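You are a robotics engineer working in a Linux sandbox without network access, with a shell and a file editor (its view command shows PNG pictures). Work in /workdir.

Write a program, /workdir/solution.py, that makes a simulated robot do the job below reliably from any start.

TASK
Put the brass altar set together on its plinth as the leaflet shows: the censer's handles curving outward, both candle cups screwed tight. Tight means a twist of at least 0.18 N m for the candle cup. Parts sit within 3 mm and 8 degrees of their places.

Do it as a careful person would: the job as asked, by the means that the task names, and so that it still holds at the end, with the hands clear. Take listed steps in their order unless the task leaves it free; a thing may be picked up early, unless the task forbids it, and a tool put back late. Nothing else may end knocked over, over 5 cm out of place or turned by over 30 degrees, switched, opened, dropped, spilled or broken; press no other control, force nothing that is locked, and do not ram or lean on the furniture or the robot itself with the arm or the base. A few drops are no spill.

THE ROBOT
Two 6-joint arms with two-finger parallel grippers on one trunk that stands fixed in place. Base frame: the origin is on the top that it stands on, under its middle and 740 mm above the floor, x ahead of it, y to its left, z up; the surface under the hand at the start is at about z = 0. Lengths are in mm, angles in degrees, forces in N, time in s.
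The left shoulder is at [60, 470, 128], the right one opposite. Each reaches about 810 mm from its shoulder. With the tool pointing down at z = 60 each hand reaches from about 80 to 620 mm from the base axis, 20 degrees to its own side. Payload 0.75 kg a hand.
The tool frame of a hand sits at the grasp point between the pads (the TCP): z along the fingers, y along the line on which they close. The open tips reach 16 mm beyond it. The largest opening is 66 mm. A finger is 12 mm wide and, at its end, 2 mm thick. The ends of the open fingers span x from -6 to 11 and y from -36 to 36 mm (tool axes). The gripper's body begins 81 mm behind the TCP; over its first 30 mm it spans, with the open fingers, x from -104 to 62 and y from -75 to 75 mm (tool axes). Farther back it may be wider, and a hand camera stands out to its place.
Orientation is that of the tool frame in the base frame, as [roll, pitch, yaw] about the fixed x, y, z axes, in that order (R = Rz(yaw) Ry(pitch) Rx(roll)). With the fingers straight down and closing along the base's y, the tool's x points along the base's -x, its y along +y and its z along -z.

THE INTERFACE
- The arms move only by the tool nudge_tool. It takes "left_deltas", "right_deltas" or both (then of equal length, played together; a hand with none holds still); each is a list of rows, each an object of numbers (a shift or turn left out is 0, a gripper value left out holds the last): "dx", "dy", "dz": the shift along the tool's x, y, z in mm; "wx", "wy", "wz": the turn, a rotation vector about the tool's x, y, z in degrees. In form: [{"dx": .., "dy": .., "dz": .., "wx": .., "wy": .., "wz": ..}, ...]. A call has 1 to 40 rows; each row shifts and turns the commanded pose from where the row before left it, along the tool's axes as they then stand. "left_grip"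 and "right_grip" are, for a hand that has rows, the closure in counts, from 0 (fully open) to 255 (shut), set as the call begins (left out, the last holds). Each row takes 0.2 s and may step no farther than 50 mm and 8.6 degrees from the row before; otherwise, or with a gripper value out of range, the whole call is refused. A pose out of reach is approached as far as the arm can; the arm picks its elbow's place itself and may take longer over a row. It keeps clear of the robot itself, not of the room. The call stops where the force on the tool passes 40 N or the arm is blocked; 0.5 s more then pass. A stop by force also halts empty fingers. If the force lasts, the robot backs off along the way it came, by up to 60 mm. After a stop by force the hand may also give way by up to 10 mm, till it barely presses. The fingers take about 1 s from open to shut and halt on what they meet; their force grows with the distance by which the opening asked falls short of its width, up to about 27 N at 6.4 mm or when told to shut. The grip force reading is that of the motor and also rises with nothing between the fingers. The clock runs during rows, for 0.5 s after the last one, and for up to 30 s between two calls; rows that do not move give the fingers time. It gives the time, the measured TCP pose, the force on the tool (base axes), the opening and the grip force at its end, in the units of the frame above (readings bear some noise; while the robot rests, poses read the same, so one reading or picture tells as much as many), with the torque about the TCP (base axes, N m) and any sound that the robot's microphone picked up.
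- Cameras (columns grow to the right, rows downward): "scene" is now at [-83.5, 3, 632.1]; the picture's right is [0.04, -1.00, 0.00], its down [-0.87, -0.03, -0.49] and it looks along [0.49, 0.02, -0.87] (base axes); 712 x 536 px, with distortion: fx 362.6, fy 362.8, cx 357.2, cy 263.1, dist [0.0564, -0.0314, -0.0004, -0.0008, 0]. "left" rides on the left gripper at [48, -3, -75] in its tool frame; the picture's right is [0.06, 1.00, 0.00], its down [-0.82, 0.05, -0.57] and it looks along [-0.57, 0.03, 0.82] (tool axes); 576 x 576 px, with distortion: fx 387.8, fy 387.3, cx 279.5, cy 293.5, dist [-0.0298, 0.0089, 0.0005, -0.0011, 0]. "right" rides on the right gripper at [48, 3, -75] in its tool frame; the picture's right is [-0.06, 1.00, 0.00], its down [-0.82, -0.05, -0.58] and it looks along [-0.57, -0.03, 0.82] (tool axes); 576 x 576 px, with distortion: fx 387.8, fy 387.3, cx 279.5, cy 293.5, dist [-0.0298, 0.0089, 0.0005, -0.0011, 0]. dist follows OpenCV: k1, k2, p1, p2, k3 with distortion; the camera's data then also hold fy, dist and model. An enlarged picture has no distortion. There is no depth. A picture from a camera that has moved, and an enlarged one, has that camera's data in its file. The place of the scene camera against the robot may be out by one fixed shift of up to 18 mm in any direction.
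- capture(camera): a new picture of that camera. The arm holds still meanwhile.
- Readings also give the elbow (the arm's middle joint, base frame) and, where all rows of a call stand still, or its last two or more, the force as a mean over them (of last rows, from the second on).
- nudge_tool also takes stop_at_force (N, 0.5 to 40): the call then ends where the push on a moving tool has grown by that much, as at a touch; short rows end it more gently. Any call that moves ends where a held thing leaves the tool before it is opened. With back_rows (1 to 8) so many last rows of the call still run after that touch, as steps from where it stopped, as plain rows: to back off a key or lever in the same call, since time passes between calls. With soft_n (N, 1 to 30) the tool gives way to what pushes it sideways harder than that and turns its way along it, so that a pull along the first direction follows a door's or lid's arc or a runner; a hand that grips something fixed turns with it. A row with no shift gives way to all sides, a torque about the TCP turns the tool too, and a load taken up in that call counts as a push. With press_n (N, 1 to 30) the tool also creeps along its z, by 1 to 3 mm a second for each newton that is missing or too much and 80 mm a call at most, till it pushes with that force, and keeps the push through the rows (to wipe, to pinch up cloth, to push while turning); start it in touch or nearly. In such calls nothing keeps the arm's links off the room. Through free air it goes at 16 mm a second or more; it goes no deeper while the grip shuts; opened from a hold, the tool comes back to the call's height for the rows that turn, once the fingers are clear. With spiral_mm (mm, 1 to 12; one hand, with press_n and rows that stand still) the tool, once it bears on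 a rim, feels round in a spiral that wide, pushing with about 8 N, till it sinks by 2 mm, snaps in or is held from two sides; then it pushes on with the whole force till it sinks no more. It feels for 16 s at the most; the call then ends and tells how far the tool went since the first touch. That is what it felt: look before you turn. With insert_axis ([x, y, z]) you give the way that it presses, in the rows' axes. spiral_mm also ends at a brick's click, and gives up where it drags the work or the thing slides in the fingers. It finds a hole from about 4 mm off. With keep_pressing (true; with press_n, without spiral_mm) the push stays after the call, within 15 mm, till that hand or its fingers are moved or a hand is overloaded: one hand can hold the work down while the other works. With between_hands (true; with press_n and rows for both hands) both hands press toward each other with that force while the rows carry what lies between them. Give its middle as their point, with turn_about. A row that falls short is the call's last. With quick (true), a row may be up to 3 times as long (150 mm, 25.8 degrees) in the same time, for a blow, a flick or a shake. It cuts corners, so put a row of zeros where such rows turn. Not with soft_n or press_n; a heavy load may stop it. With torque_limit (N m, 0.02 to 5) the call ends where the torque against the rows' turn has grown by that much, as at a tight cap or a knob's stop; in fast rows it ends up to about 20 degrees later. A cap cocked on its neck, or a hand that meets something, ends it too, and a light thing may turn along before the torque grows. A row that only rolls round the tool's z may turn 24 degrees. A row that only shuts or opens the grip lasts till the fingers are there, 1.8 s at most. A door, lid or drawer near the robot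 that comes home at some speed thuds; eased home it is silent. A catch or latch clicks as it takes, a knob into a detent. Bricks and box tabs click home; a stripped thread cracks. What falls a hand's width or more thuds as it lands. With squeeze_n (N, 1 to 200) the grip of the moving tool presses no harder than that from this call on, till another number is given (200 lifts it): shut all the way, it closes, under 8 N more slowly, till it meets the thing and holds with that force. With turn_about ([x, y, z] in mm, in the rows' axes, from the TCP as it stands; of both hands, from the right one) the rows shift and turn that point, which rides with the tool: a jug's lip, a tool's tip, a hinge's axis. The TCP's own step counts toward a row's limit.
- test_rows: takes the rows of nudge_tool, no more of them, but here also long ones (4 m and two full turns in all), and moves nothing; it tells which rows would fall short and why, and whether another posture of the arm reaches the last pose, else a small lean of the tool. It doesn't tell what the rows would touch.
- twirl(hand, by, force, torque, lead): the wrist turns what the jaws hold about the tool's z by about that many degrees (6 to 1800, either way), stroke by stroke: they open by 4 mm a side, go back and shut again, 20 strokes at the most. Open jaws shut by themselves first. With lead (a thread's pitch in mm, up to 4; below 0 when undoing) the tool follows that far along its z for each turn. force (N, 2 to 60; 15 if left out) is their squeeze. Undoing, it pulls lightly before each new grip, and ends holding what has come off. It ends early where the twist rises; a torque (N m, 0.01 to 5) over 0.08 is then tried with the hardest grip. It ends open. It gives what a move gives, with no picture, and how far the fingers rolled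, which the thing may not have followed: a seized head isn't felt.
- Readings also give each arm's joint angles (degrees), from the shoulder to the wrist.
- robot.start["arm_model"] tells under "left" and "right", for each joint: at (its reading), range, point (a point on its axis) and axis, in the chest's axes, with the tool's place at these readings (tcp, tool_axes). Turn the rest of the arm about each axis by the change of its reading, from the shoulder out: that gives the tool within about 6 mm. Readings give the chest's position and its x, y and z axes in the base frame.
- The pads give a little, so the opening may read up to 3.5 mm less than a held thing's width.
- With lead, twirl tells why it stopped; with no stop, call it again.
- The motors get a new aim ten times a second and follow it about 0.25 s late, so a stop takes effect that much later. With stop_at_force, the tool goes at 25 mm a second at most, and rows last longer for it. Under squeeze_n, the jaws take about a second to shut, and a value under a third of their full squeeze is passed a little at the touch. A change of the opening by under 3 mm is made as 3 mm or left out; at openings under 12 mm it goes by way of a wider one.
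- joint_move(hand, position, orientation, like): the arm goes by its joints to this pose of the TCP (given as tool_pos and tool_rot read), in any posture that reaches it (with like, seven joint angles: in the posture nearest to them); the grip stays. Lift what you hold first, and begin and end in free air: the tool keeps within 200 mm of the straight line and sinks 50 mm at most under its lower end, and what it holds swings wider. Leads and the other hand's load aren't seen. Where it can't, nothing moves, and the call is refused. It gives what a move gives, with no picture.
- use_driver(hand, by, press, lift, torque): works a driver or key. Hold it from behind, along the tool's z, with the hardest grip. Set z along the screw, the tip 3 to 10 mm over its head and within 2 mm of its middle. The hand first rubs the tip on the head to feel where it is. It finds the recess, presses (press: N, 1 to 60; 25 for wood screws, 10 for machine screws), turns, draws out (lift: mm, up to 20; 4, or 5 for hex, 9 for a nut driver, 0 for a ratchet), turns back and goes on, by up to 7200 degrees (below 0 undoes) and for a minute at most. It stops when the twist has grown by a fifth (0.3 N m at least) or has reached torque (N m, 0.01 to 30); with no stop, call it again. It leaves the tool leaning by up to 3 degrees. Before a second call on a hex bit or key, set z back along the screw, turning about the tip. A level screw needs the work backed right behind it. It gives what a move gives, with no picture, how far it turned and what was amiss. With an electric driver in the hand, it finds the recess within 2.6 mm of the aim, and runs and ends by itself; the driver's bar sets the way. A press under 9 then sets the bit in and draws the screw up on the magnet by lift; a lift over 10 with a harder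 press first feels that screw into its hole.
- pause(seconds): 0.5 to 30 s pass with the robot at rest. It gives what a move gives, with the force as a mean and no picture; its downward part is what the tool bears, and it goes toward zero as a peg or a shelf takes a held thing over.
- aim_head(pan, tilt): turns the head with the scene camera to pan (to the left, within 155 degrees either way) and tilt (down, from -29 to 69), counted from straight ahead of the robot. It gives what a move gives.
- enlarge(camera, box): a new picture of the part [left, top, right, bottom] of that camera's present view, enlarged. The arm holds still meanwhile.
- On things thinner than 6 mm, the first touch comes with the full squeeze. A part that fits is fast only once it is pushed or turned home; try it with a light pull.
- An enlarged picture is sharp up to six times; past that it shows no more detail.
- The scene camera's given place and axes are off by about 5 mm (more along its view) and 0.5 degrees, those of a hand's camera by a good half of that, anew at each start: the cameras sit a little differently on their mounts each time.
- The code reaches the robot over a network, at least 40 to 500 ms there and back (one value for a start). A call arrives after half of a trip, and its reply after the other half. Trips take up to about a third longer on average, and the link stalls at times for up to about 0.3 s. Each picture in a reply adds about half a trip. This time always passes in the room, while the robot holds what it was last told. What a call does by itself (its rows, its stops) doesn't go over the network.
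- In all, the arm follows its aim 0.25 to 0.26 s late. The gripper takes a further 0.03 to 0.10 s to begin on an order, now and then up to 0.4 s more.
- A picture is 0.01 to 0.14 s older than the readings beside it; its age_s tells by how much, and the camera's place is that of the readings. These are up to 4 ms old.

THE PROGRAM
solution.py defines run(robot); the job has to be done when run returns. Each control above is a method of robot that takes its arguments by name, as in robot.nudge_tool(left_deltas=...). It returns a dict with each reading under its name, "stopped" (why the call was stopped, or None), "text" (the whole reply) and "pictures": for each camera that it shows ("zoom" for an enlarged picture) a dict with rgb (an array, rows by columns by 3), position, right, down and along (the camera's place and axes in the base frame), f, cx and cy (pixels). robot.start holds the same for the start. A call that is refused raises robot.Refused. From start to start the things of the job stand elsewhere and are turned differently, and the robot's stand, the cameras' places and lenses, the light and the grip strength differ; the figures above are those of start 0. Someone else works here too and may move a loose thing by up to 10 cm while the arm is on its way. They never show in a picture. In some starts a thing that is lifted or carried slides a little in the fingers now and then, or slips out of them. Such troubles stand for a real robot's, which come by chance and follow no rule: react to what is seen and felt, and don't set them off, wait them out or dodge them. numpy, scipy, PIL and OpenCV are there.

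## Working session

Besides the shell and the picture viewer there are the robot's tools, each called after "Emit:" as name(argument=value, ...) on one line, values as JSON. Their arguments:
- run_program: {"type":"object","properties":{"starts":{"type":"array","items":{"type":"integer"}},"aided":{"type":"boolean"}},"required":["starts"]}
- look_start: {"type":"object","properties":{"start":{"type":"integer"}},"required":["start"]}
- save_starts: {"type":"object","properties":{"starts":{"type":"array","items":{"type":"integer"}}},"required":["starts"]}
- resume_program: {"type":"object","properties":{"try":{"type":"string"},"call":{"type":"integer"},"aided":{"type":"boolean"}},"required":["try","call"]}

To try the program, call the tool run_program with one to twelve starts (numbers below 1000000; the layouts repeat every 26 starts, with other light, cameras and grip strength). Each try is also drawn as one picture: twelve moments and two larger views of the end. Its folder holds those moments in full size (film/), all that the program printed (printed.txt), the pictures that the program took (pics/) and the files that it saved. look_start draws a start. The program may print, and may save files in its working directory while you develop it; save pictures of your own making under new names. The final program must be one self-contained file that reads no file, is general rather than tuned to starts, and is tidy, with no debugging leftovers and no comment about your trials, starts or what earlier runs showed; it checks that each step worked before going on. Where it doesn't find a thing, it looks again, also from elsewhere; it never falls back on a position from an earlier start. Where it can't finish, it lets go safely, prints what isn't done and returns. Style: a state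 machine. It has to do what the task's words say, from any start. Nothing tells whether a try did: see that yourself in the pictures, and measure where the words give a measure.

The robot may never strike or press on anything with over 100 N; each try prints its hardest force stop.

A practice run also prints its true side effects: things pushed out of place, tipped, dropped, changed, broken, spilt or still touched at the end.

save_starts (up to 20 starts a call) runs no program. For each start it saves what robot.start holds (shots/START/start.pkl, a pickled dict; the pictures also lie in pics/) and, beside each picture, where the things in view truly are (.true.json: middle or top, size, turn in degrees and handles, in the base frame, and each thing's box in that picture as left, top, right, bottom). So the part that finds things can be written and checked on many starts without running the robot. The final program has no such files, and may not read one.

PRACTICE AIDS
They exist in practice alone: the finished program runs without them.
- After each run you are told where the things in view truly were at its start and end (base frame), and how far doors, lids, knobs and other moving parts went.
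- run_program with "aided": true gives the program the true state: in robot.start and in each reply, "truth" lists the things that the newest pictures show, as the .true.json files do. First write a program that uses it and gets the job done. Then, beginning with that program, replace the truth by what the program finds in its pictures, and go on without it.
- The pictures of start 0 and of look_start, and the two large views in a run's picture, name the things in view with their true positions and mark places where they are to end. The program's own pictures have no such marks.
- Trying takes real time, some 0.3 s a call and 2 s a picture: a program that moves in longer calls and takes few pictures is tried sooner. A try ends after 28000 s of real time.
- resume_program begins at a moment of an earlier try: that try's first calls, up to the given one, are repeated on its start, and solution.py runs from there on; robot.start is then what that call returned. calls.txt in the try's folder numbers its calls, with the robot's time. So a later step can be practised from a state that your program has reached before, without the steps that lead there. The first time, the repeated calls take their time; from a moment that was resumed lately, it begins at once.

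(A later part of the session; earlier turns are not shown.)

Emit:
run_program(starts=[2])

```text
start 2: the program ran to its end; ended at 66 s after 69 calls; force stops 0; side effects: none; picture: runs/004_start2/film.png
truly, at the start (base frame, mm): altar plinth middle [420.0, 100.0, 15.0], turned -90.0 degrees; censer stand middle [227.0, 250.0, 19.0], turned 20.0 degrees; censer bowl middle [252.0, 11.0, 36.0], turned -97.0 degrees; censer lid middle [443.0, 525.0, 31.0], turned -176.0 degrees; censer handle middle [593.0, -200.0, 6.0], turned -56.0 degrees; candlestick foot middle [336.0, 421.0, 55.0], turned -103.0 degrees; candlestick stem middle [365.0, 346.0, 28.0], turned 128.0 degrees; drip dish middle [227.0, 376.0, 8.0], turned 13.0 degrees; censer handle middle [508.0, 13.0, 6.0], turned 157.0 degrees; candlestick foot middle [375.0, -245.0, 55.0], turned 3.0 degrees; candlestick stem middle [317.0, -165.0, 28.0], turned 120.0 degrees; drip dish middle [240.0, -343.0, 8.0], turned 48.0 degrees; candle cup middle [444.0, 328.0, 13.0], turned -166.0 degrees; candle cup middle [102.0, -160.0, 13.0], turned 144.0 degrees; handle block middle [465.0, -180.0, 12.0], turned -90.0 degrees
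truly, at the end (base frame, mm): altar plinth middle [420.0, 100.0, 15.0], turned -90.0 degrees; censer stand middle [227.0, 250.0, 19.0], turned 20.0 degrees; censer bowl middle [252.0, 11.0, 36.0], turned -97.0 degrees; censer lid middle [443.0, 525.0, 31.0], turned -176.0 degrees; censer handle middle [593.0, -200.0, 6.0], turned -56.0 degrees; candlestick foot middle [336.0, 421.0, 55.0], turned -103.0 degrees; candlestick stem middle [365.0, 346.0, 28.0], turned 128.0 degrees; drip dish middle [227.0, 376.0, 8.0], turned 13.0 degrees; censer handle middle [508.0, 13.0, 6.0], turned 157.0 degrees; candlestick foot middle [375.0, -245.0, 55.0], turned 3.0 degrees; candlestick stem middle [317.0, -165.0, 28.0], turned 120.0 degrees; drip dish middle [240.0, -343.0, 8.0], turned 48.0 degrees; candle cup middle [444.0, 328.0, 13.0], turned -166.0 degrees; candle cup middle [102.0, -160.0, 13.0], turned 144.0 degrees; handle block middle [465.0, -180.0, 12.0], turned -90.0 degrees; altar set leaflet middle [661.0, 121.0, 133.0], turned -88.0 degrees
1.6, 28.7] [5.8, -2.8, 3.0] None []
dx+1 0.4s 50.3 [304.6, 335.4, 236.6] [179.4, -0.8, 179.9] [28.9, -14.5, 0.0, 103.9, -0.1, 91.6, 28.7] [10.1, -3.8, 4.9] None []
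dx+1 0.7s 51.2 [304.0, 335.4, 236.0] [179.4, -0.9, 179.9] [29.0, -14.5, 0.0, 104.0, -0.1, 91.6, 28.8] [9.5, -4.9, 4.4] None []
dx+1 0.4s 52.2 [303.6, 335.3, 235.9] [179.4, -0.9, 179.9] [29.0, -14.5, 0.0, 104.1, -0.1, 91.6, 28.8] [9.6, -4.2, 3.7] None []
dx-1 0.4s 53.1 [303.3, 335.0, 236.1] [179.4, -0.9, 179.9] [29.1, -14.6, 0.0, 104.1, -0.1, 91.6, 28.9] [10.0, -4.2, 5.9] None []
dx-1 0.4s 54.1 [303.2, 335.1, 236.0] [179.4, -0.9, 179.9] [29.1, -14.6, 0.0, 104.2, -0.1, 91.6, 28.9] [7.0, -3.3, 4.1] None []
dx-1 0.4s 55.0 [303.1, 335.1, 236.0] [179.4, -0.9, 179.9] [29.1, -14.6, 0.0, 104.2, -0.1, 91.6, 28.9] [1.8, -2.2, -0.9] None []
dx-1 0.4s 56.0 [303.3, 335.4, 236.1] [179.4, -0.9, 179.9] [29.0, -14.6, 0.0, 104.2, -0.1, 91.6, 28.9] [-0.2, -1.4, -2.4] None []
dx-1 0.6s 56.9 [304.0, 336.3, 236.2] [179.4, -0.9, -180.0] [28.8, -14.6, 0.0, 104.1, -0.1, 91.6, 28.7] [-2.7, 1.2, -5.5] None []
dx-1 0.4s 57.9 [304.1, 336.3, 236.5] [179.4, -0.8, -180.0] [28.8, -14.6, 0.0, 104.1, -0.1, 91.6, 28.7] [-4.5, 1.5, -5.6] None []
dx-1 0.4s 58.8 [304.5, 336.7, 236.7] [179.4, -0.8, -180.0] [28.7, -14.6, 0.0, 104.0, -0.1, 91.6, 28.6] [-5.6, 1.1, -4.9] None []
dx-1 0.4s 59.7 [304.6, 336.7, 236.9] [179.4, -0.7, -180.0] [28.7, -14.6, 0.0, 104.0, -0.1, 91.6, 28.6] [-4.7, 2.2, -3.9] None []
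dx-1 0.4s 60.6 [306.1, 337.1, 238.3] [179.6, -0.5, -180.0] [28.4, -14.6, 0.0, 103.7, -0.1, 91.6, 28.4] [-9.1, 4.1, -7.0] None []
dx-1 0.4s 61.5 [306.4, 337.0, 238.6] [179.6, -0.4, -180.0] [28.4, -14.6, 0.0, 103.6, -0.1, 91.6, 28.4] [-7.2, 2.9, -6.2] None []
dx-1 0.6s 62.5 [307.1, 337.0, 238.4] [179.6, -0.5, -180.0] [28.4, -14.4, 0.0, 103.5, -0.1, 91.6, 28.3] [-9.7, 3.7, -6.3] None []
dx-1 0.4s 63.4 [307.8, 336.8, 238.3] [179.6, -0.5, -180.0] [28.3, -14.3, 0.0, 103.4, -0.1, 91.6, 28.3] [-9.0, 4.0, -6.5] None []
['stopped', 'text', 'taken', 'pictures'] 0.7386133670806885
{'stopped': None, 'text': 'left hand would fall short: row 1 (row 1: the arm is stretched; short by 148.0 mm and 0.0 degrees; no clear posture reaches the last pose from here)', 'left hand would fall short': 'row 1 (row 1: the arm is stretched; short by 148.0 mm and 0.0 degrees; no clear posture reaches the last pose from here)', 'pictures': {}}
pause 0.6s 65.8 [308.8, 337.7, 238.7] [179.6, -0.4, -180.0] [28.1, -14.3, 0.0, 103.3, -0.1, 91.5, 28.0] [-7.5, 3.9, -4.3] None []
```

```bash
cd /workdir; d=$(ls -d runs/* | tail -1); cat $d/printed.txt
```

```text
/workdir/runs/004_start2 2 2.3.5
import ok 5
start 0.0s 0.0 [308.2, 340.2, 335.0] [179.7, -0.4, 179.9] [27.7, -11.3, 0.0, 81.7, -0.1, 110.2, 27.6] [0.1, 0.5, 1.2] None ['scene', 'right', 'left']
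zero 0.4s 0.9 [308.3, 340.3, 335.0] [179.8, -0.4, 180.0] [27.6, -11.3, 0.0, 81.7, 0.0, 110.2, 27.6] [-1.5, -0.5, -1.9] None []
clock: 0.9
left_tool_pos: [308.3, 340.3, 335.0]
left_tool_rot: [179.8, -0.4, 180.0]
left_force: [-1.5, -0.5, -1.9]
left_mean force: [-1.58, 0.15, -1.89]
left_torque: [-0.01, -0.2, 0.08]
left_opening: 66.1
left_grasp_force: 0.1
left_joint angles: [27.6, -11.3, 0.0, 81.7, 0.0, 110.2, 27.6]
left_elbow: [59.0, 469.9, 433.9]
right_tool_pos: [395.7, -469.7, 204.6]
right_tool_rot: [179.9, -0.6, 179.8]
right_force: [-0.6, 0.5, 0.1]
right_mean force: [-0.34, -0.08, 0.35]
right_torque: [-0.05, 0.14, 0.01]
right_opening: 66.1
right_grasp_force: 0.1
right_joint angles: [0.0, -3.9, 0.0, 99.0, 0.1, 85.5, 0.1]
right_elbow: [98.9, -470.2, 431.1]
left joints allow a turn about the tool's z of: [200.0, -140.0]
chest position: [0.1, -0.1, 128.3]
chest axes: [[1.0, 0.0, 0.0], [0.0, 1.0, 0.0], [0.0, 0.0, 1.0]]
head pan, tilt: [0.6, 53.4]
['stopped', 'text', 'clock', 'left_tool_pos', 'left_tool_rot', 'left_force', 'left_mean force', 'left_torque', 'left_opening', 'left_grasp_force', 'left_joint angles', 'left_elbow', 'right_tool_pos', 'right_tool_rot', 'right_force', 'right_mean force', 'right_torque', 'right_opening', 'right_grasp_force', 'right_joint angles', 'right_elbow', "left joints allow a turn about the tool's z of", 'chest position', 'chest axes', 'head pan, tilt', 'pictures']
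zero 0.4s 1.8 [308.3, 340.4, 335.1] [179.8, -0.4, 180.0] [27.6, -11.3, 0.0, 81.7, 0.0, 110.2, 27.6] [-1.5, -0.5, -0.9] None []
down 0.7s 3.5 [310.7, 338.9, 232.6] [179.3, -1.3, -180.0] [27.6, -13.5, 0.0, 103.7, 0.0, 91.2, 27.5] [11.0, -4.9, 5.5] None []
zero 0.4s 4.4 [309.6, 339.7, 231.6] [179.3, -1.3, -180.0] [27.6, -13.7, 0.0, 104.2, 0.0, 91.0, 27.5] [9.5, -5.0, 6.0] None []
zero 0.4s 5.3 [309.5, 339.8, 231.5] [179.3, -1.3, -180.0] [27.6, -13.7, 0.0, 104.2, 0.0, 91.0, 27.5] [9.4, -5.8, 4.4] None []
zero 1.0s 7.0 [309.3, 339.8, 231.4] [179.3, -1.3, 179.9] [27.6, -13.8, 0.0, 104.3, 0.0, 91.0, 27.5] [6.8, -3.7, 2.2] None []
dz+1 0.4s 8.0 [309.7, 339.6, 231.3] [179.4, -1.1, 179.9] [27.6, -13.8, 0.0, 104.3, 0.0, 90.8, 27.5] [9.2, -4.0, 5.3] None []
dz+1 0.4s 8.9 [309.7, 339.6, 231.2] [179.4, -1.1, 180.0] [27.6, -13.8, 0.0, 104.3, 0.0, 90.8, 27.5] [8.4, -5.3, 5.9] None []
dz+1 0.4s 9.8 [309.7, 339.7, 229.3] [179.4, -1.2, 180.0] [27.6, -13.8, 0.0, 104.7, 0.0, 90.5, 27.5] [8.5, -4.9, 5.4] None []
dz+1 0.4s 10.8 [309.8, 339.7, 229.2] [179.4, -1.1, 180.0] [27.6, -13.8, 0.0, 104.7, 0.0, 90.4, 27.5] [7.8, -5.0, 5.2] None []
dz+1 0.7s 11.7 [309.9, 339.6, 228.4] [179.5, -1.0, -180.0] [27.5, -13.8, 0.0, 104.9, 0.0, 90.2, 27.5] [8.3, -5.9, 5.5] None []
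dz+1 0.4s 12.6 [310.0, 339.6, 227.9] [179.5, -1.0, -180.0] [27.5, -13.9, 0.0, 105.0, 0.0, 90.0, 27.4] [7.4, -5.2, 6.4] None []
dz+1 0.4s 13.5 [309.8, 339.5, 226.9] [179.5, -1.0, -180.0] [27.5, -13.9, 0.0, 105.2, 0.1, 89.8, 27.4] [8.0, -5.3, 6.3] None []
dz+1 0.4s 14.5 [309.3, 339.7, 224.9] [179.4, -1.1, -180.0] [27.5, -13.9, 0.0, 105.6, 0.1, 89.6, 27.4] [8.7, -5.8, 5.4] None []
dz-1 0.4s 15.4 [309.2, 339.8, 224.8] [179.4, -1.1, -180.0] [27.5, -13.9, 0.0, 105.7, 0.1, 89.6, 27.4] [5.3, -1.2, 1.5] None []
dz-1 0.4s 16.3 [309.2, 339.8, 224.8] [179.5, -1.1, -180.0] [27.5, -13.9, 0.0, 105.7, 0.1, 89.6, 27.4] [3.3, -2.1, -1.3] None []
dz-1 0.8s 17.2 [308.7, 340.2, 224.8] [179.4, -1.2, -180.0] [27.5, -13.9, 0.0, 105.7, 0.1, 89.7, 27.4] [2.0, -0.5, -4.2] None []
dz-1 0.4s 18.2 [308.7, 340.2, 225.0] [179.4, -1.2, -180.0] [27.5, -14.0, 0.0, 105.6, 0.1, 89.7, 27.4] [0.4, -0.1, -5.4] None []
dz-1 0.4s 19.2 [308.0, 340.5, 225.4] [179.3, -1.4, -180.0] [27.5, -14.0, 0.0, 105.6, 0.1, 90.0, 27.4] [-1.5, 1.0, -6.8] None []
dz-1 0.4s 20.1 [307.8, 340.8, 226.8] [179.3, -1.4, -180.0] [27.5, -14.0, 0.0, 105.4, 0.1, 90.3, 27.4] [-1.6, 1.1, -7.5] None []
dz-1 0.4s 21.1 [307.4, 340.7, 227.6] [179.3, -1.5, 180.0] [27.5, -14.0, 0.0, 105.2, 0.1, 90.5, 27.4] [-0.7, 0.1, -6.8] None []
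dz-1 0.4s 22.0 [307.4, 340.9, 228.4] [179.3, -1.5, 180.0] [27.5, -14.0, 0.0, 105.0, 0.1, 90.7, 27.4] [-0.9, 1.8, -7.5] None []
dz-1 0.6s 22.9 [307.6, 340.7, 229.7] [179.3, -1.4, -180.0] [27.5, -14.0, 0.0, 104.8, 0.1, 90.9, 27.4] [-2.4, -0.5, -6.5] None []
dz-1 0.4s 23.9 [307.5, 340.7, 230.0] [179.3, -1.4, -180.0] [27.5, -14.1, 0.0, 104.7, 0.1, 91.0, 27.4] [-1.9, 1.9, -6.9] None []
dz-1 0.4s 24.8 [307.9, 340.5, 232.0] [179.4, -1.3, -180.0] [27.5, -14.1, 0.0, 104.4, 0.1, 91.2, 27.4] [-2.7, 1.5, -6.9] None []
dz-1 0.4s 25.7 [307.9, 340.5, 233.1] [179.4, -1.3, -180.0] [27.5, -14.1, 0.0, 104.2, 0.1, 91.4, 27.4] [-2.0, 1.5, -7.1] None []
dy+1 0.4s 26.7 [307.9, 340.3, 234.1] [179.4, -1.3, -180.0] [27.5, -14.1, 0.0, 104.1, 0.1, 91.5, 27.4] [-3.3, 0.7, -7.7] None []
dy+1 0.4s 27.6 [308.2, 340.6, 234.4] [179.4, -1.3, -180.0] [27.4, -14.1, 0.0, 104.0, 0.1, 91.5, 27.4] [1.4, -1.8, -4.2] None []
dy+1 0.7s 28.5 [308.9, 342.3, 234.5] [179.4, -1.3, -180.0] [27.1, -14.1, 0.0, 104.0, 0.1, 91.6, 27.1] [1.2, -2.2, -3.2] None []
dy+1 0.4s 29.5 [309.0, 343.1, 234.4] [179.4, -1.3, -180.0] [27.0, -14.1, 0.0, 104.0, 0.1, 91.6, 26.9] [2.9, -3.1, -2.0] None []
dy+1 0.4s 30.4 [309.4, 343.8, 234.7] [179.4, -1.3, -180.0] [26.8, -14.1, 0.0, 104.0, 0.1, 91.6, 26.7] [5.2, -4.6, 0.6] None []
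dy+1 0.4s 31.3 [309.6, 344.6, 234.7] [179.4, -1.3, -180.0] [26.6, -14.2, 0.0, 104.0, 0.1, 91.6, 26.6] [6.7, -4.4, 1.6] None []
dy+1 0.4s 32.2 [310.0, 345.8, 234.8] [179.4, -1.3, -180.0] [26.4, -14.2, 0.0, 104.0, 0.1, 91.6, 26.3] [6.6, -3.1, 0.8] None []
dy+1 0.4s 33.2 [310.2, 346.5, 235.0] [179.5, -1.2, -180.0] [26.2, -14.3, 0.0, 104.0, 0.1, 91.6, 26.2] [8.1, -4.8, 2.5] None []
dy-1 0.6s 34.1 [310.1, 346.7, 235.0] [179.5, -1.2, -180.0] [26.2, -14.3, 0.0, 104.0, 0.1, 91.6, 26.1] [8.3, -5.1, 3.9] None []
dy-1 0.4s 35.1 [310.0, 346.7, 234.9] [179.5, -1.2, -180.0] [26.2, -14.3, 0.0, 104.1, 0.1, 91.6, 26.1] [8.3, -2.9, 3.0] None []
dy-1 0.4s 36.0 [309.6, 345.9, 235.0] [179.5, -1.2, 179.9] [26.3, -14.3, 0.0, 104.1, 0.1, 91.6, 26.2] [7.0, -3.3, 2.8] None []
dy-1 0.4s 37.0 [308.8, 344.5, 234.9] [179.5, -1.2, 179.9] [26.7, -14.4, 0.0, 104.1, 0.1, 91.6, 26.6] [2.7, -0.9, -1.7] None []
dy-1 0.4s 37.9 [308.6, 344.1, 235.0] [179.5, -1.2, 179.9] [26.8, -14.4, 0.0, 104.1, 0.1, 91.6, 26.7] [3.6, -0.3, 0.6] None []
dy-1 0.4s 38.9 [307.5, 342.2, 235.3] [179.4, -1.1, 179.9] [27.3, -14.4, 0.0, 104.1, 0.0, 91.6, 27.1] [3.0, -0.4, -0.3] None []
dy-1 0.6s 39.8 [307.4, 341.7, 235.5] [179.4, -1.1, 179.8] [27.5, -14.4, 0.0, 104.1, -0.1, 91.6, 27.3] [0.2, 0.9, -3.9] None []
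dy-1 0.4s 40.8 [307.2, 341.1, 235.6] [179.4, -1.0, 179.8] [27.6, -14.4, 0.0, 104.1, -0.1, 91.6, 27.4] [-0.6, 0.7, -3.4] None []
dy-1 0.4s 41.7 [307.2, 341.0, 235.8] [179.4, -1.0, 179.8] [27.6, -14.4, 0.0, 104.0, -0.1, 91.6, 27.4] [-0.6, 1.8, -3.6] None []
dy-1 0.4s 42.7 [306.6, 339.6, 235.9] [179.4, -0.9, 179.9] [27.9, -14.4, 0.0, 104.0, -0.1, 91.6, 27.7] [-3.0, 2.9, -5.1] None []
dy-1 0.4s 43.7 [306.2, 338.2, 236.4] [179.4, -0.9, 179.9] [28.2, -14.4, 0.0, 103.9, -0.1, 91.6, 28.0] [-3.4, 3.2, -5.0] None []
dy-1 0.4s 44.6 [305.8, 337.5, 236.5] [179.4, -0.8, 179.9] [28.4, -14.4, 0.0, 103.9, -0.1, 91.6, 28.2] [-3.1, 2.6, -3.0] None []
dx+1 0.7s 45.6 [305.9, 337.4, 236.8] [179.5, -0.8, 179.9] [28.4, -14.4, 0.0, 103.8, -0.1, 91.6, 28.2] [-1.0, 1.6, -3.2] None []
dx+1 0.4s 46.5 [305.9, 336.9, 236.9] [179.5, -0.8, 179.9] [28.5, -14.4, 0.0, 103.8, -0.1, 91.6, 28.3] [0.2, -0.1, -1.2] None []
dx+1 0.4s 47.5 [305.4, 336.1, 236.9] [179.5, -0.8, 179.9] [28.7, -14.4, 0.0, 103.8, -0.1, 91.6, 28.5] [2.7, -1.1, 0.5] None []
dx+1 0.4s 48.4 [305.4, 336.1, 236.9] [179.5, -0.8, 179.9] [28.7, -14.5, 0.0, 103.8, -0.1, 91.6, 28.5] [3.4, -1.9, 1.3] None []
dx+1 0.4s 49.4 [305.0, 335.5, 236.9] [179.5, -0.8, 179.9] [28.9, -14.5, 0.0, 103.8, -0.1, 91.6, 28.7] [5.8, -2.8, 3.0] None []
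dx+1 0.4s 50.3 [304.6, 335.4, 236.6] [179.4, -0.8, 179.9] [28.9, -14.5, 0.0, 103.9, -0.1, 91.6, 28.7] [10.1, -3.8, 4.9] None []
dx+1 0.7s 51.2 [304.0, 335.4, 236.0] [179.4, -0.9, 179.9] [29.0, -14.5, 0.0, 104.0, -0.1, 91.6, 28.8] [9.5, -4.9, 4.4] None []
dx+1 0.4s 52.2 [303.6, 335.3, 235.9] [179.4, -0.9, 179.9] [29.0, -14.5, 0.0, 104.1, -0.1, 91.6, 28.8] [9.6, -4.2, 3.7] None []
dx-1 0.4s 53.1 [303.3, 335.0, 236.1] [179.4, -0.9, 179.9] [29.1, -14.6, 0.0, 104.1, -0.1, 91.6, 28.9] [10.0, -4.2, 5.9] None []
dx-1 0.4s 54.1 [303.2, 335.1, 236.0] [179.4, -0.9, 179.9] [29.1, -14.6, 0.0, 104.2, -0.1, 91.6, 28.9] [7.0, -3.3, 4.1] None []
dx-1 0.4s 55.0 [303.1, 335.1, 236.0] [179.4, -0.9, 179.9] [29.1, -14.6, 0.0, 104.2, -0.1, 91.6, 28.9] [1.8, -2.2, -0.9] None []
dx-1 0.4s 56.0 [303.3, 335.4, 236.1] [179.4, -0.9, 179.9] [29.0, -14.6, 0.0, 104.2, -0.1, 91.6, 28.9] [-0.2, -1.4, -2.4] None []
dx-1 0.6s 56.9 [304.0, 336.3, 236.2] [179.4, -0.9, -180.0] [28.8, -14.6, 0.0, 104.1, -0.1, 91.6, 28.7] [-2.7, 1.2, -5.5] None []
dx-1 0.4s 57.9 [304.1, 336.3, 236.5] [179.4, -0.8, -180.0] [28.8, -14.6, 0.0, 104.1, -0.1, 91.6, 28.7] [-4.5, 1.5, -5.6] None []
dx-1 0.4s 58.8 [304.5, 336.7, 236.7] [179.4, -0.8, -180.0] [28.7, -14.6, 0.0, 104.0, -0.1, 91.6, 28.6] [-5.6, 1.1, -4.9] None []
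dx-1 0.4s 59.7 [304.6, 336.7, 236.9] [179.4, -0.7, -180.0] [28.7, -14.6, 0.0, 104.0, -0.1, 91.6, 28.6] [-4.7, 2.2, -3.9] None []
dx-1 0.4s 60.6 [306.1, 337.1, 238.3] [179.6, -0.5, -180.0] [28.4, -14.6, 0.0, 103.7, -0.1, 91.6, 28.4] [-9.1, 4.1, -7.0] None []
dx-1 0.4s 61.5 [306.4, 337.0, 238.6] [179.6, -0.4, -180.0] [28.4, -14.6, 0.0, 103.6, -0.1, 91.6, 28.4] [-7.2, 2.9, -6.2] None []
dx-1 0.6s 62.5 [307.1, 337.0, 238.4] [179.6, -0.5, -180.0] [28.4, -14.4, 0.0, 103.5, -0.1, 91.6, 28.3] [-9.7, 3.7, -6.3] None []
dx-1 0.4s 63.4 [307.8, 336.8, 238.3] [179.6, -0.5, -180.0] [28.3, -14.3, 0.0, 103.4, -0.1, 91.6, 28.3] [-9.0, 4.0, -6.5] None []
['stopped', 'text', 'taken', 'pictures'] 0.7386133670806885
{'stopped': None, 'text': 'left hand would fall short: row 1 (row 1: the arm is stretched; short by 148.0 mm and 0.0 degrees; no clear posture reaches the last pose from here)', 'left hand would fall short': 'row 1 (row 1: the arm is stretched; short by 148.0 mm and 0.0 degrees; no clear posture reaches the last pose from here)', 'pictures': {}}
pause 0.6s 65.8 [308.8, 337.7, 238.7] [179.6, -0.4, -180.0] [28.1, -14.3, 0.0, 103.3, -0.1, 91.5, 28.0] [-7.5, 3.9, -4.3] None []
```

```bash
cd /workdir; cat > dev/kin0.py <<'E'
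import numpy as np, pickle
from scipy.spatial.transform import Rotation as Rot
def Rx(a): return Rot.from_euler('x',a,degrees=True).as_matrix()
def Ry(a): return Rot.from_euler('y',a,degrees=True).as_matrix()
def Rz(a): return Rot.from_euler('z',a,degrees=True).as_matrix()
def pose(R=np.eye(3),p=(0,0,0)):
    T=np.eye(4);T[:3,:3]=R;T[:3,3]=p;return T
inv=np.linalg.inv
def rv(R): return np.degrees(Rot.from_matrix(R).as_rotvec())
class Arm:
    def __init__(s,robot,side,log=None):
        s.robot,s.side=robot,side; s.sg=-1 if side=='left' else 1
        s.sh=np.array([60,470*-s.sg,128.]); s.log=log if log is not None else []
        s.r=robot.start; s.cmd=s.read(); s.q=s.ik(s.cmd)
    def read(s,r=None):
        r=r or s.r
        return pose(Rot.from_euler('xyz',r[s.side+'_tool_rot'],degrees=True).as_matrix(),r[s.side+'_tool_pos'])
    def fk(s,q):
        a,sh,e,r,p,t=q
        R=Rz(a)@Ry(sh+e)@Rz(r)@Ry(p)@Rz(t)
        return pose(R,s.sh+Rz(a)@(Ry(sh)@[60,0,300]+Ry(sh+e)@[0,0,300])+R[:,2]*199.8)
    def ik(s,T):
        w=T[:3,3]-199.8*T[:3,2]-s.sh
        a=np.degrees(np.arctan2(w[1],w[0])); h=np.hypot(w[0],w[1]); d=np.linalg.norm(w)
        L1,L2=np.hypot(60,300),300
        c=(d*d-L1*L1-L2*L2)/(2*L1*L2)
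        if abs(c)>0.995: return None
        b=np.arccos(c); up=np.arctan2(h,w[2])-np.arctan2(L2*np.sin(b),L1+L2*c)
        off=np.degrees(np.arctan2(60,300)); sh=np.degrees(up)-off; e=np.degrees(b)+off
        M=(Rz(a)@Ry(sh+e)).T@T[:3,:3]
        p=np.degrees(np.arccos(np.clip(M[2,2],-1,1))); r=np.degrees(np.arctan2(M[1,2],M[0,2])); t=np.degrees(np.arctan2(M[2,1],-M[2,0]))
        q=np.array([a,sh,e,r,p,t])
        if sh>70 or p>126 or abs(t)>174 or abs(r)>174: return None
        return q
    def rows(s,poses):
        out=[];c=s.cmd
        for T in poses:
            D=inv(c)@T; w=rv(D[:3,:3]); out.append(dict(zip(('dx','dy','dz','wx','wy','wz'),map(float,[*D[:3,3],*w])))); c=T
        return out
    def play(s,poses,grip=None,**k):
        for i in range(0,len(poses),40):
            a={s.side+'_deltas':s.rows(poses[i:i+40])}
            if grip is not None: a[s.side+'_grip']=grip
            s.r=s.robot.nudge_tool(**a,**k); s.cmd=poses[i:i+40][-1]
            s.log.append((s.side,s.cmd,{k:v for k,v in s.r.items() if k!='pictures'}))
            if s.r['stopped']: print('STOP',s.r['stopped']); s.cmd=s.read(); break
        return s.r
    def line(s,T,step=25,ang=7,**k):
        w=rv(s.cmd[:3,:3].T@T[:3,:3]); d=T[:3,3]-s.cmd[:3,3]
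        n=int(max(1,np.ceil(np.linalg.norm(d)/step),np.ceil(np.linalg.norm(w)/ang)))
        return s.play([pose(s.cmd[:3,:3]@Rot.from_rotvec(w*i/n,degrees=True).as_matrix(),s.cmd[:3,3]+d*i/n) for i in range(1,n+1)],**k)
    def joint(s,T,step=35,**k):
        q0,q1=s.ik(s.cmd),s.ik(T)
        n=1
        while True:
            P=[s.fk(q0+(q1-q0)*i/n) for i in range(n+1)]
            if all(np.linalg.norm(a[:3,3]-b[:3,3])<step and np.linalg.norm(rv(a[:3,:3].T@b[:3,:3]))<8 for a,b in zip(P,P[1:])): break
            n+=1
        return s.play(P[1:],**k)
    def raised(s,T,z):
        for dz in np.arange(z-T[2,3],0,-10):
            U=T.copy();U[2,3]+=dz
            if s.ik(U) is not None: return U
        return T
    def go(s,T,z=220,**k):
        U=s.raised(s.cmd,z)
        if U is not s.cmd: s.line(U)
        s.joint(s.raised(T,z)); return s.line(T,**k)
    def hold(s,n=3,**k): return s.play([s.cmd]*n,**k)
def tool(p,az,lean=0,roll=0):
    return pose(Rz(az)@Ry(180-lean)@Rz(roll),p)
def campose(side):
    sg=1 if side=='left' else -1
    R=np.array([[0.06*sg,1,0],[-0.82,0.05*sg,-0.57],[-0.57,0.03*sg,0.82]]).T
    U,_,V=np.linalg.svd(R); return pose(U@V,[48,-3*sg,-75])
def picpose(p): return pose(np.array([p['right'],p['down'],p['along']]).T,p['position'])
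def proj(p,X):
    Y=(np.asarray(X,float)-p['position'])@np.array([p['right'],p['down'],p['along']]).T
    return Y[...,:2]/Y[...,2:]*p['f']+[p['cx'],p['cy']]
E
cat > solution.py <<'E'
import sys; sys.path.insert(0,'/workdir/dev')
from kin0 import *
def run(robot):
    log=[]; A={h:Arm(robot,h,log) for h in('left','right')}
    truth=robot.start['truth']; out=[]
    def shot(a,o,tag,c):
        r=robot.capture(camera=a.side); p=r['pictures'][a.side]
        out.append((tag,a.side,o,p,a.r))
        u=proj(p,c); h=min(280,max(o['size'])*0.75*p['f']/np.linalg.norm(c-p['position'])+35)
        b=np.clip([u[0]-h,u[1]-h,u[0]+h,u[1]+h],0,576)
        z=robot.enlarge(camera=a.side,box=[int(v) for v in b])['pictures']['zoom']
        out.append((tag+'z',a.side,o,z,a.r))
    seen=set()
    for side in('left','right'):
        a=A[side]; home=a.cmd
        for o in truth:
            c=np.array(o['centre'])
            if (c[1]>0)!=(side=='left') or o['name'] in seen or 'leaf' in o['name']: continue
            if side=='left' and 'handle' in o['name']: continue
            seen.add(o['name'])
            az0=np.degrees(np.arctan2(*(c-a.sh)[1::-1]))
            for tag,el,dist,daz in(('top',88,200,0),('mid',50,210,0),('lowa',18,260,-35),('lowb',18,260,35)):
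                if 'plinth' in o['name']: dist+=110; el=max(el,35)
                az=az0+daz
                ok=False
                for de in(0,6,12,18,24,30):
                    Rt=Rz(az)@Ry(180-(90-el-de-35))
                    ax=Rt@campose(side)[:3,2]
                    T=pose(Rt,c-ax*dist-Rt@campose(side)[:3,3])
                    if a.ik(T) is None or abs(a.ik(T)[3])>120: continue
                    pts=[T@np.array([x,y,z,1]) for x,y,z in[(0,-36,16),(0,36,16),(62,75,-81),(62,-75,-81),(70,0,-75)]]
                    if any(np.hypot(*(p[:2]-np.array(t['centre'][:2])))<60 and p[2]<t['foot_top_z'][1]+25 for p in pts for t in truth): continue
                    ok=True;break
                if not ok: print('skip',o['name'],tag); continue
                a.go(T); a.hold(2); shot(a,o,tag,c)
        a.go(home)
    pickle.dump((out,log),open('out.pkl','wb'))
E
```

```text
(no output)
```

Emit:
run_program(starts=[2], aided=true)

```text
start 2: the program ran to its end; ended at 275 s after 203 calls; force stops 0; side effects: none; picture: runs/005_start2/film.png
truly, at the start (base frame, mm): altar plinth middle [420.0, 100.0, 15.0], turned -90.0 degrees; censer stand middle [227.0, 250.0, 19.0], turned 20.0 degrees; censer bowl middle [252.0, 11.0, 36.0], turned -97.0 degrees; censer lid middle [443.0, 525.0, 31.0], turned -176.0 degrees; censer handle middle [593.0, -200.0, 6.0], turned -56.0 degrees; candlestick foot middle [336.0, 421.0, 55.0], turned -103.0 degrees; candlestick stem middle [365.0, 346.0, 28.0], turned 128.0 degrees; drip dish middle [227.0, 376.0, 8.0], turned 13.0 degrees; censer handle middle [508.0, 13.0, 6.0], turned 157.0 degrees; candlestick foot middle [375.0, -245.0, 55.0], turned 3.0 degrees; candlestick stem middle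 [317.0, -165.0, 28.0], turned 120.0 degrees; drip dish middle [240.0, -343.0, 8.0], turned 48.0 degrees; candle cup middle [444.0, 328.0, 13.0], turned -166.0 degrees; candle cup middle [102.0, -160.0, 13.0], turned 144.0 degrees; handle block middle [465.0, -180.0, 12.0], turned -90.0 degrees
truly, at the end (base frame, mm): altar plinth middle [420.0, 100.0, 15.0], turned -90.0 degrees; censer stand middle [227.0, 250.0, 19.0], turned 20.0 degrees; censer bowl middle [252.0, 11.0, 36.0], turned -97.0 degrees; censer lid middle [443.0, 525.0, 31.0], turned -176.0 degrees; censer handle middle [593.0, -200.0, 6.0], turned -56.0 degrees; candlestick foot middle [336.0, 421.0, 55.0], turned -103.0 degrees; candlestick stem middle [365.0, 346.0, 28.0], turned 128.0 degrees; drip dish middle [227.0, 376.0, 8.0], turned 13.0 degrees; censer handle middle [508.0, 13.0, 6.0], turned 157.0 degrees; candlestick foot middle [375.0, -245.0, 55.0], turned 3.0 degrees; candlestick stem middle [317.0, -165.0, 28.0], turned 120.0 degrees; drip dish middle [240.0, -343.0, 8.0], turned 48.0 degrees; candle cup middle [444.0, 328.0, 13.0], turned -166.0 degrees; candle cup middle [102.0, -160.0, 13.0], turned 144.0 degrees; handle block middle [465.0, -180.0, 12.0], turned -90.0 degrees
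skip altar plinth top
skip censer bowl top
skip candlestick stem mid
skip candle cup lowa
skip censer handle top
skip handle block top
skip handle block lowa
```

```bash
cd /workdir; python3 - <<'E'
import pickle, numpy as np, cv2
out,log=pickle.load(open('runs/005_start2/out.pkl','rb'))
Z=[(i,o) for i,o in enumerate(out) if o[0].endswith('z')]
print(len(Z))
for k in range(0,len(Z),20):
    W=np.zeros((4*420,5*420,3),np.uint8)
    for j,(i,(tag,side,o,p,r)) in enumerate(Z[k:k+20]):
        im=cv2.resize(p['rgb'],(420,420),interpolation=cv2.INTER_AREA)
        cv2.putText(im,f"{i} {o['name']} {tag}",(5,20),0,0.6,(255,255,255),2)
        W[(j//5)*420:(j//5+1)*420,(j%5)*420:(j%5+1)*420]=im
    cv2.imwrite(f'/tmp/z{k//20}.png',W[...,::-1])
E
```

```text
33
```

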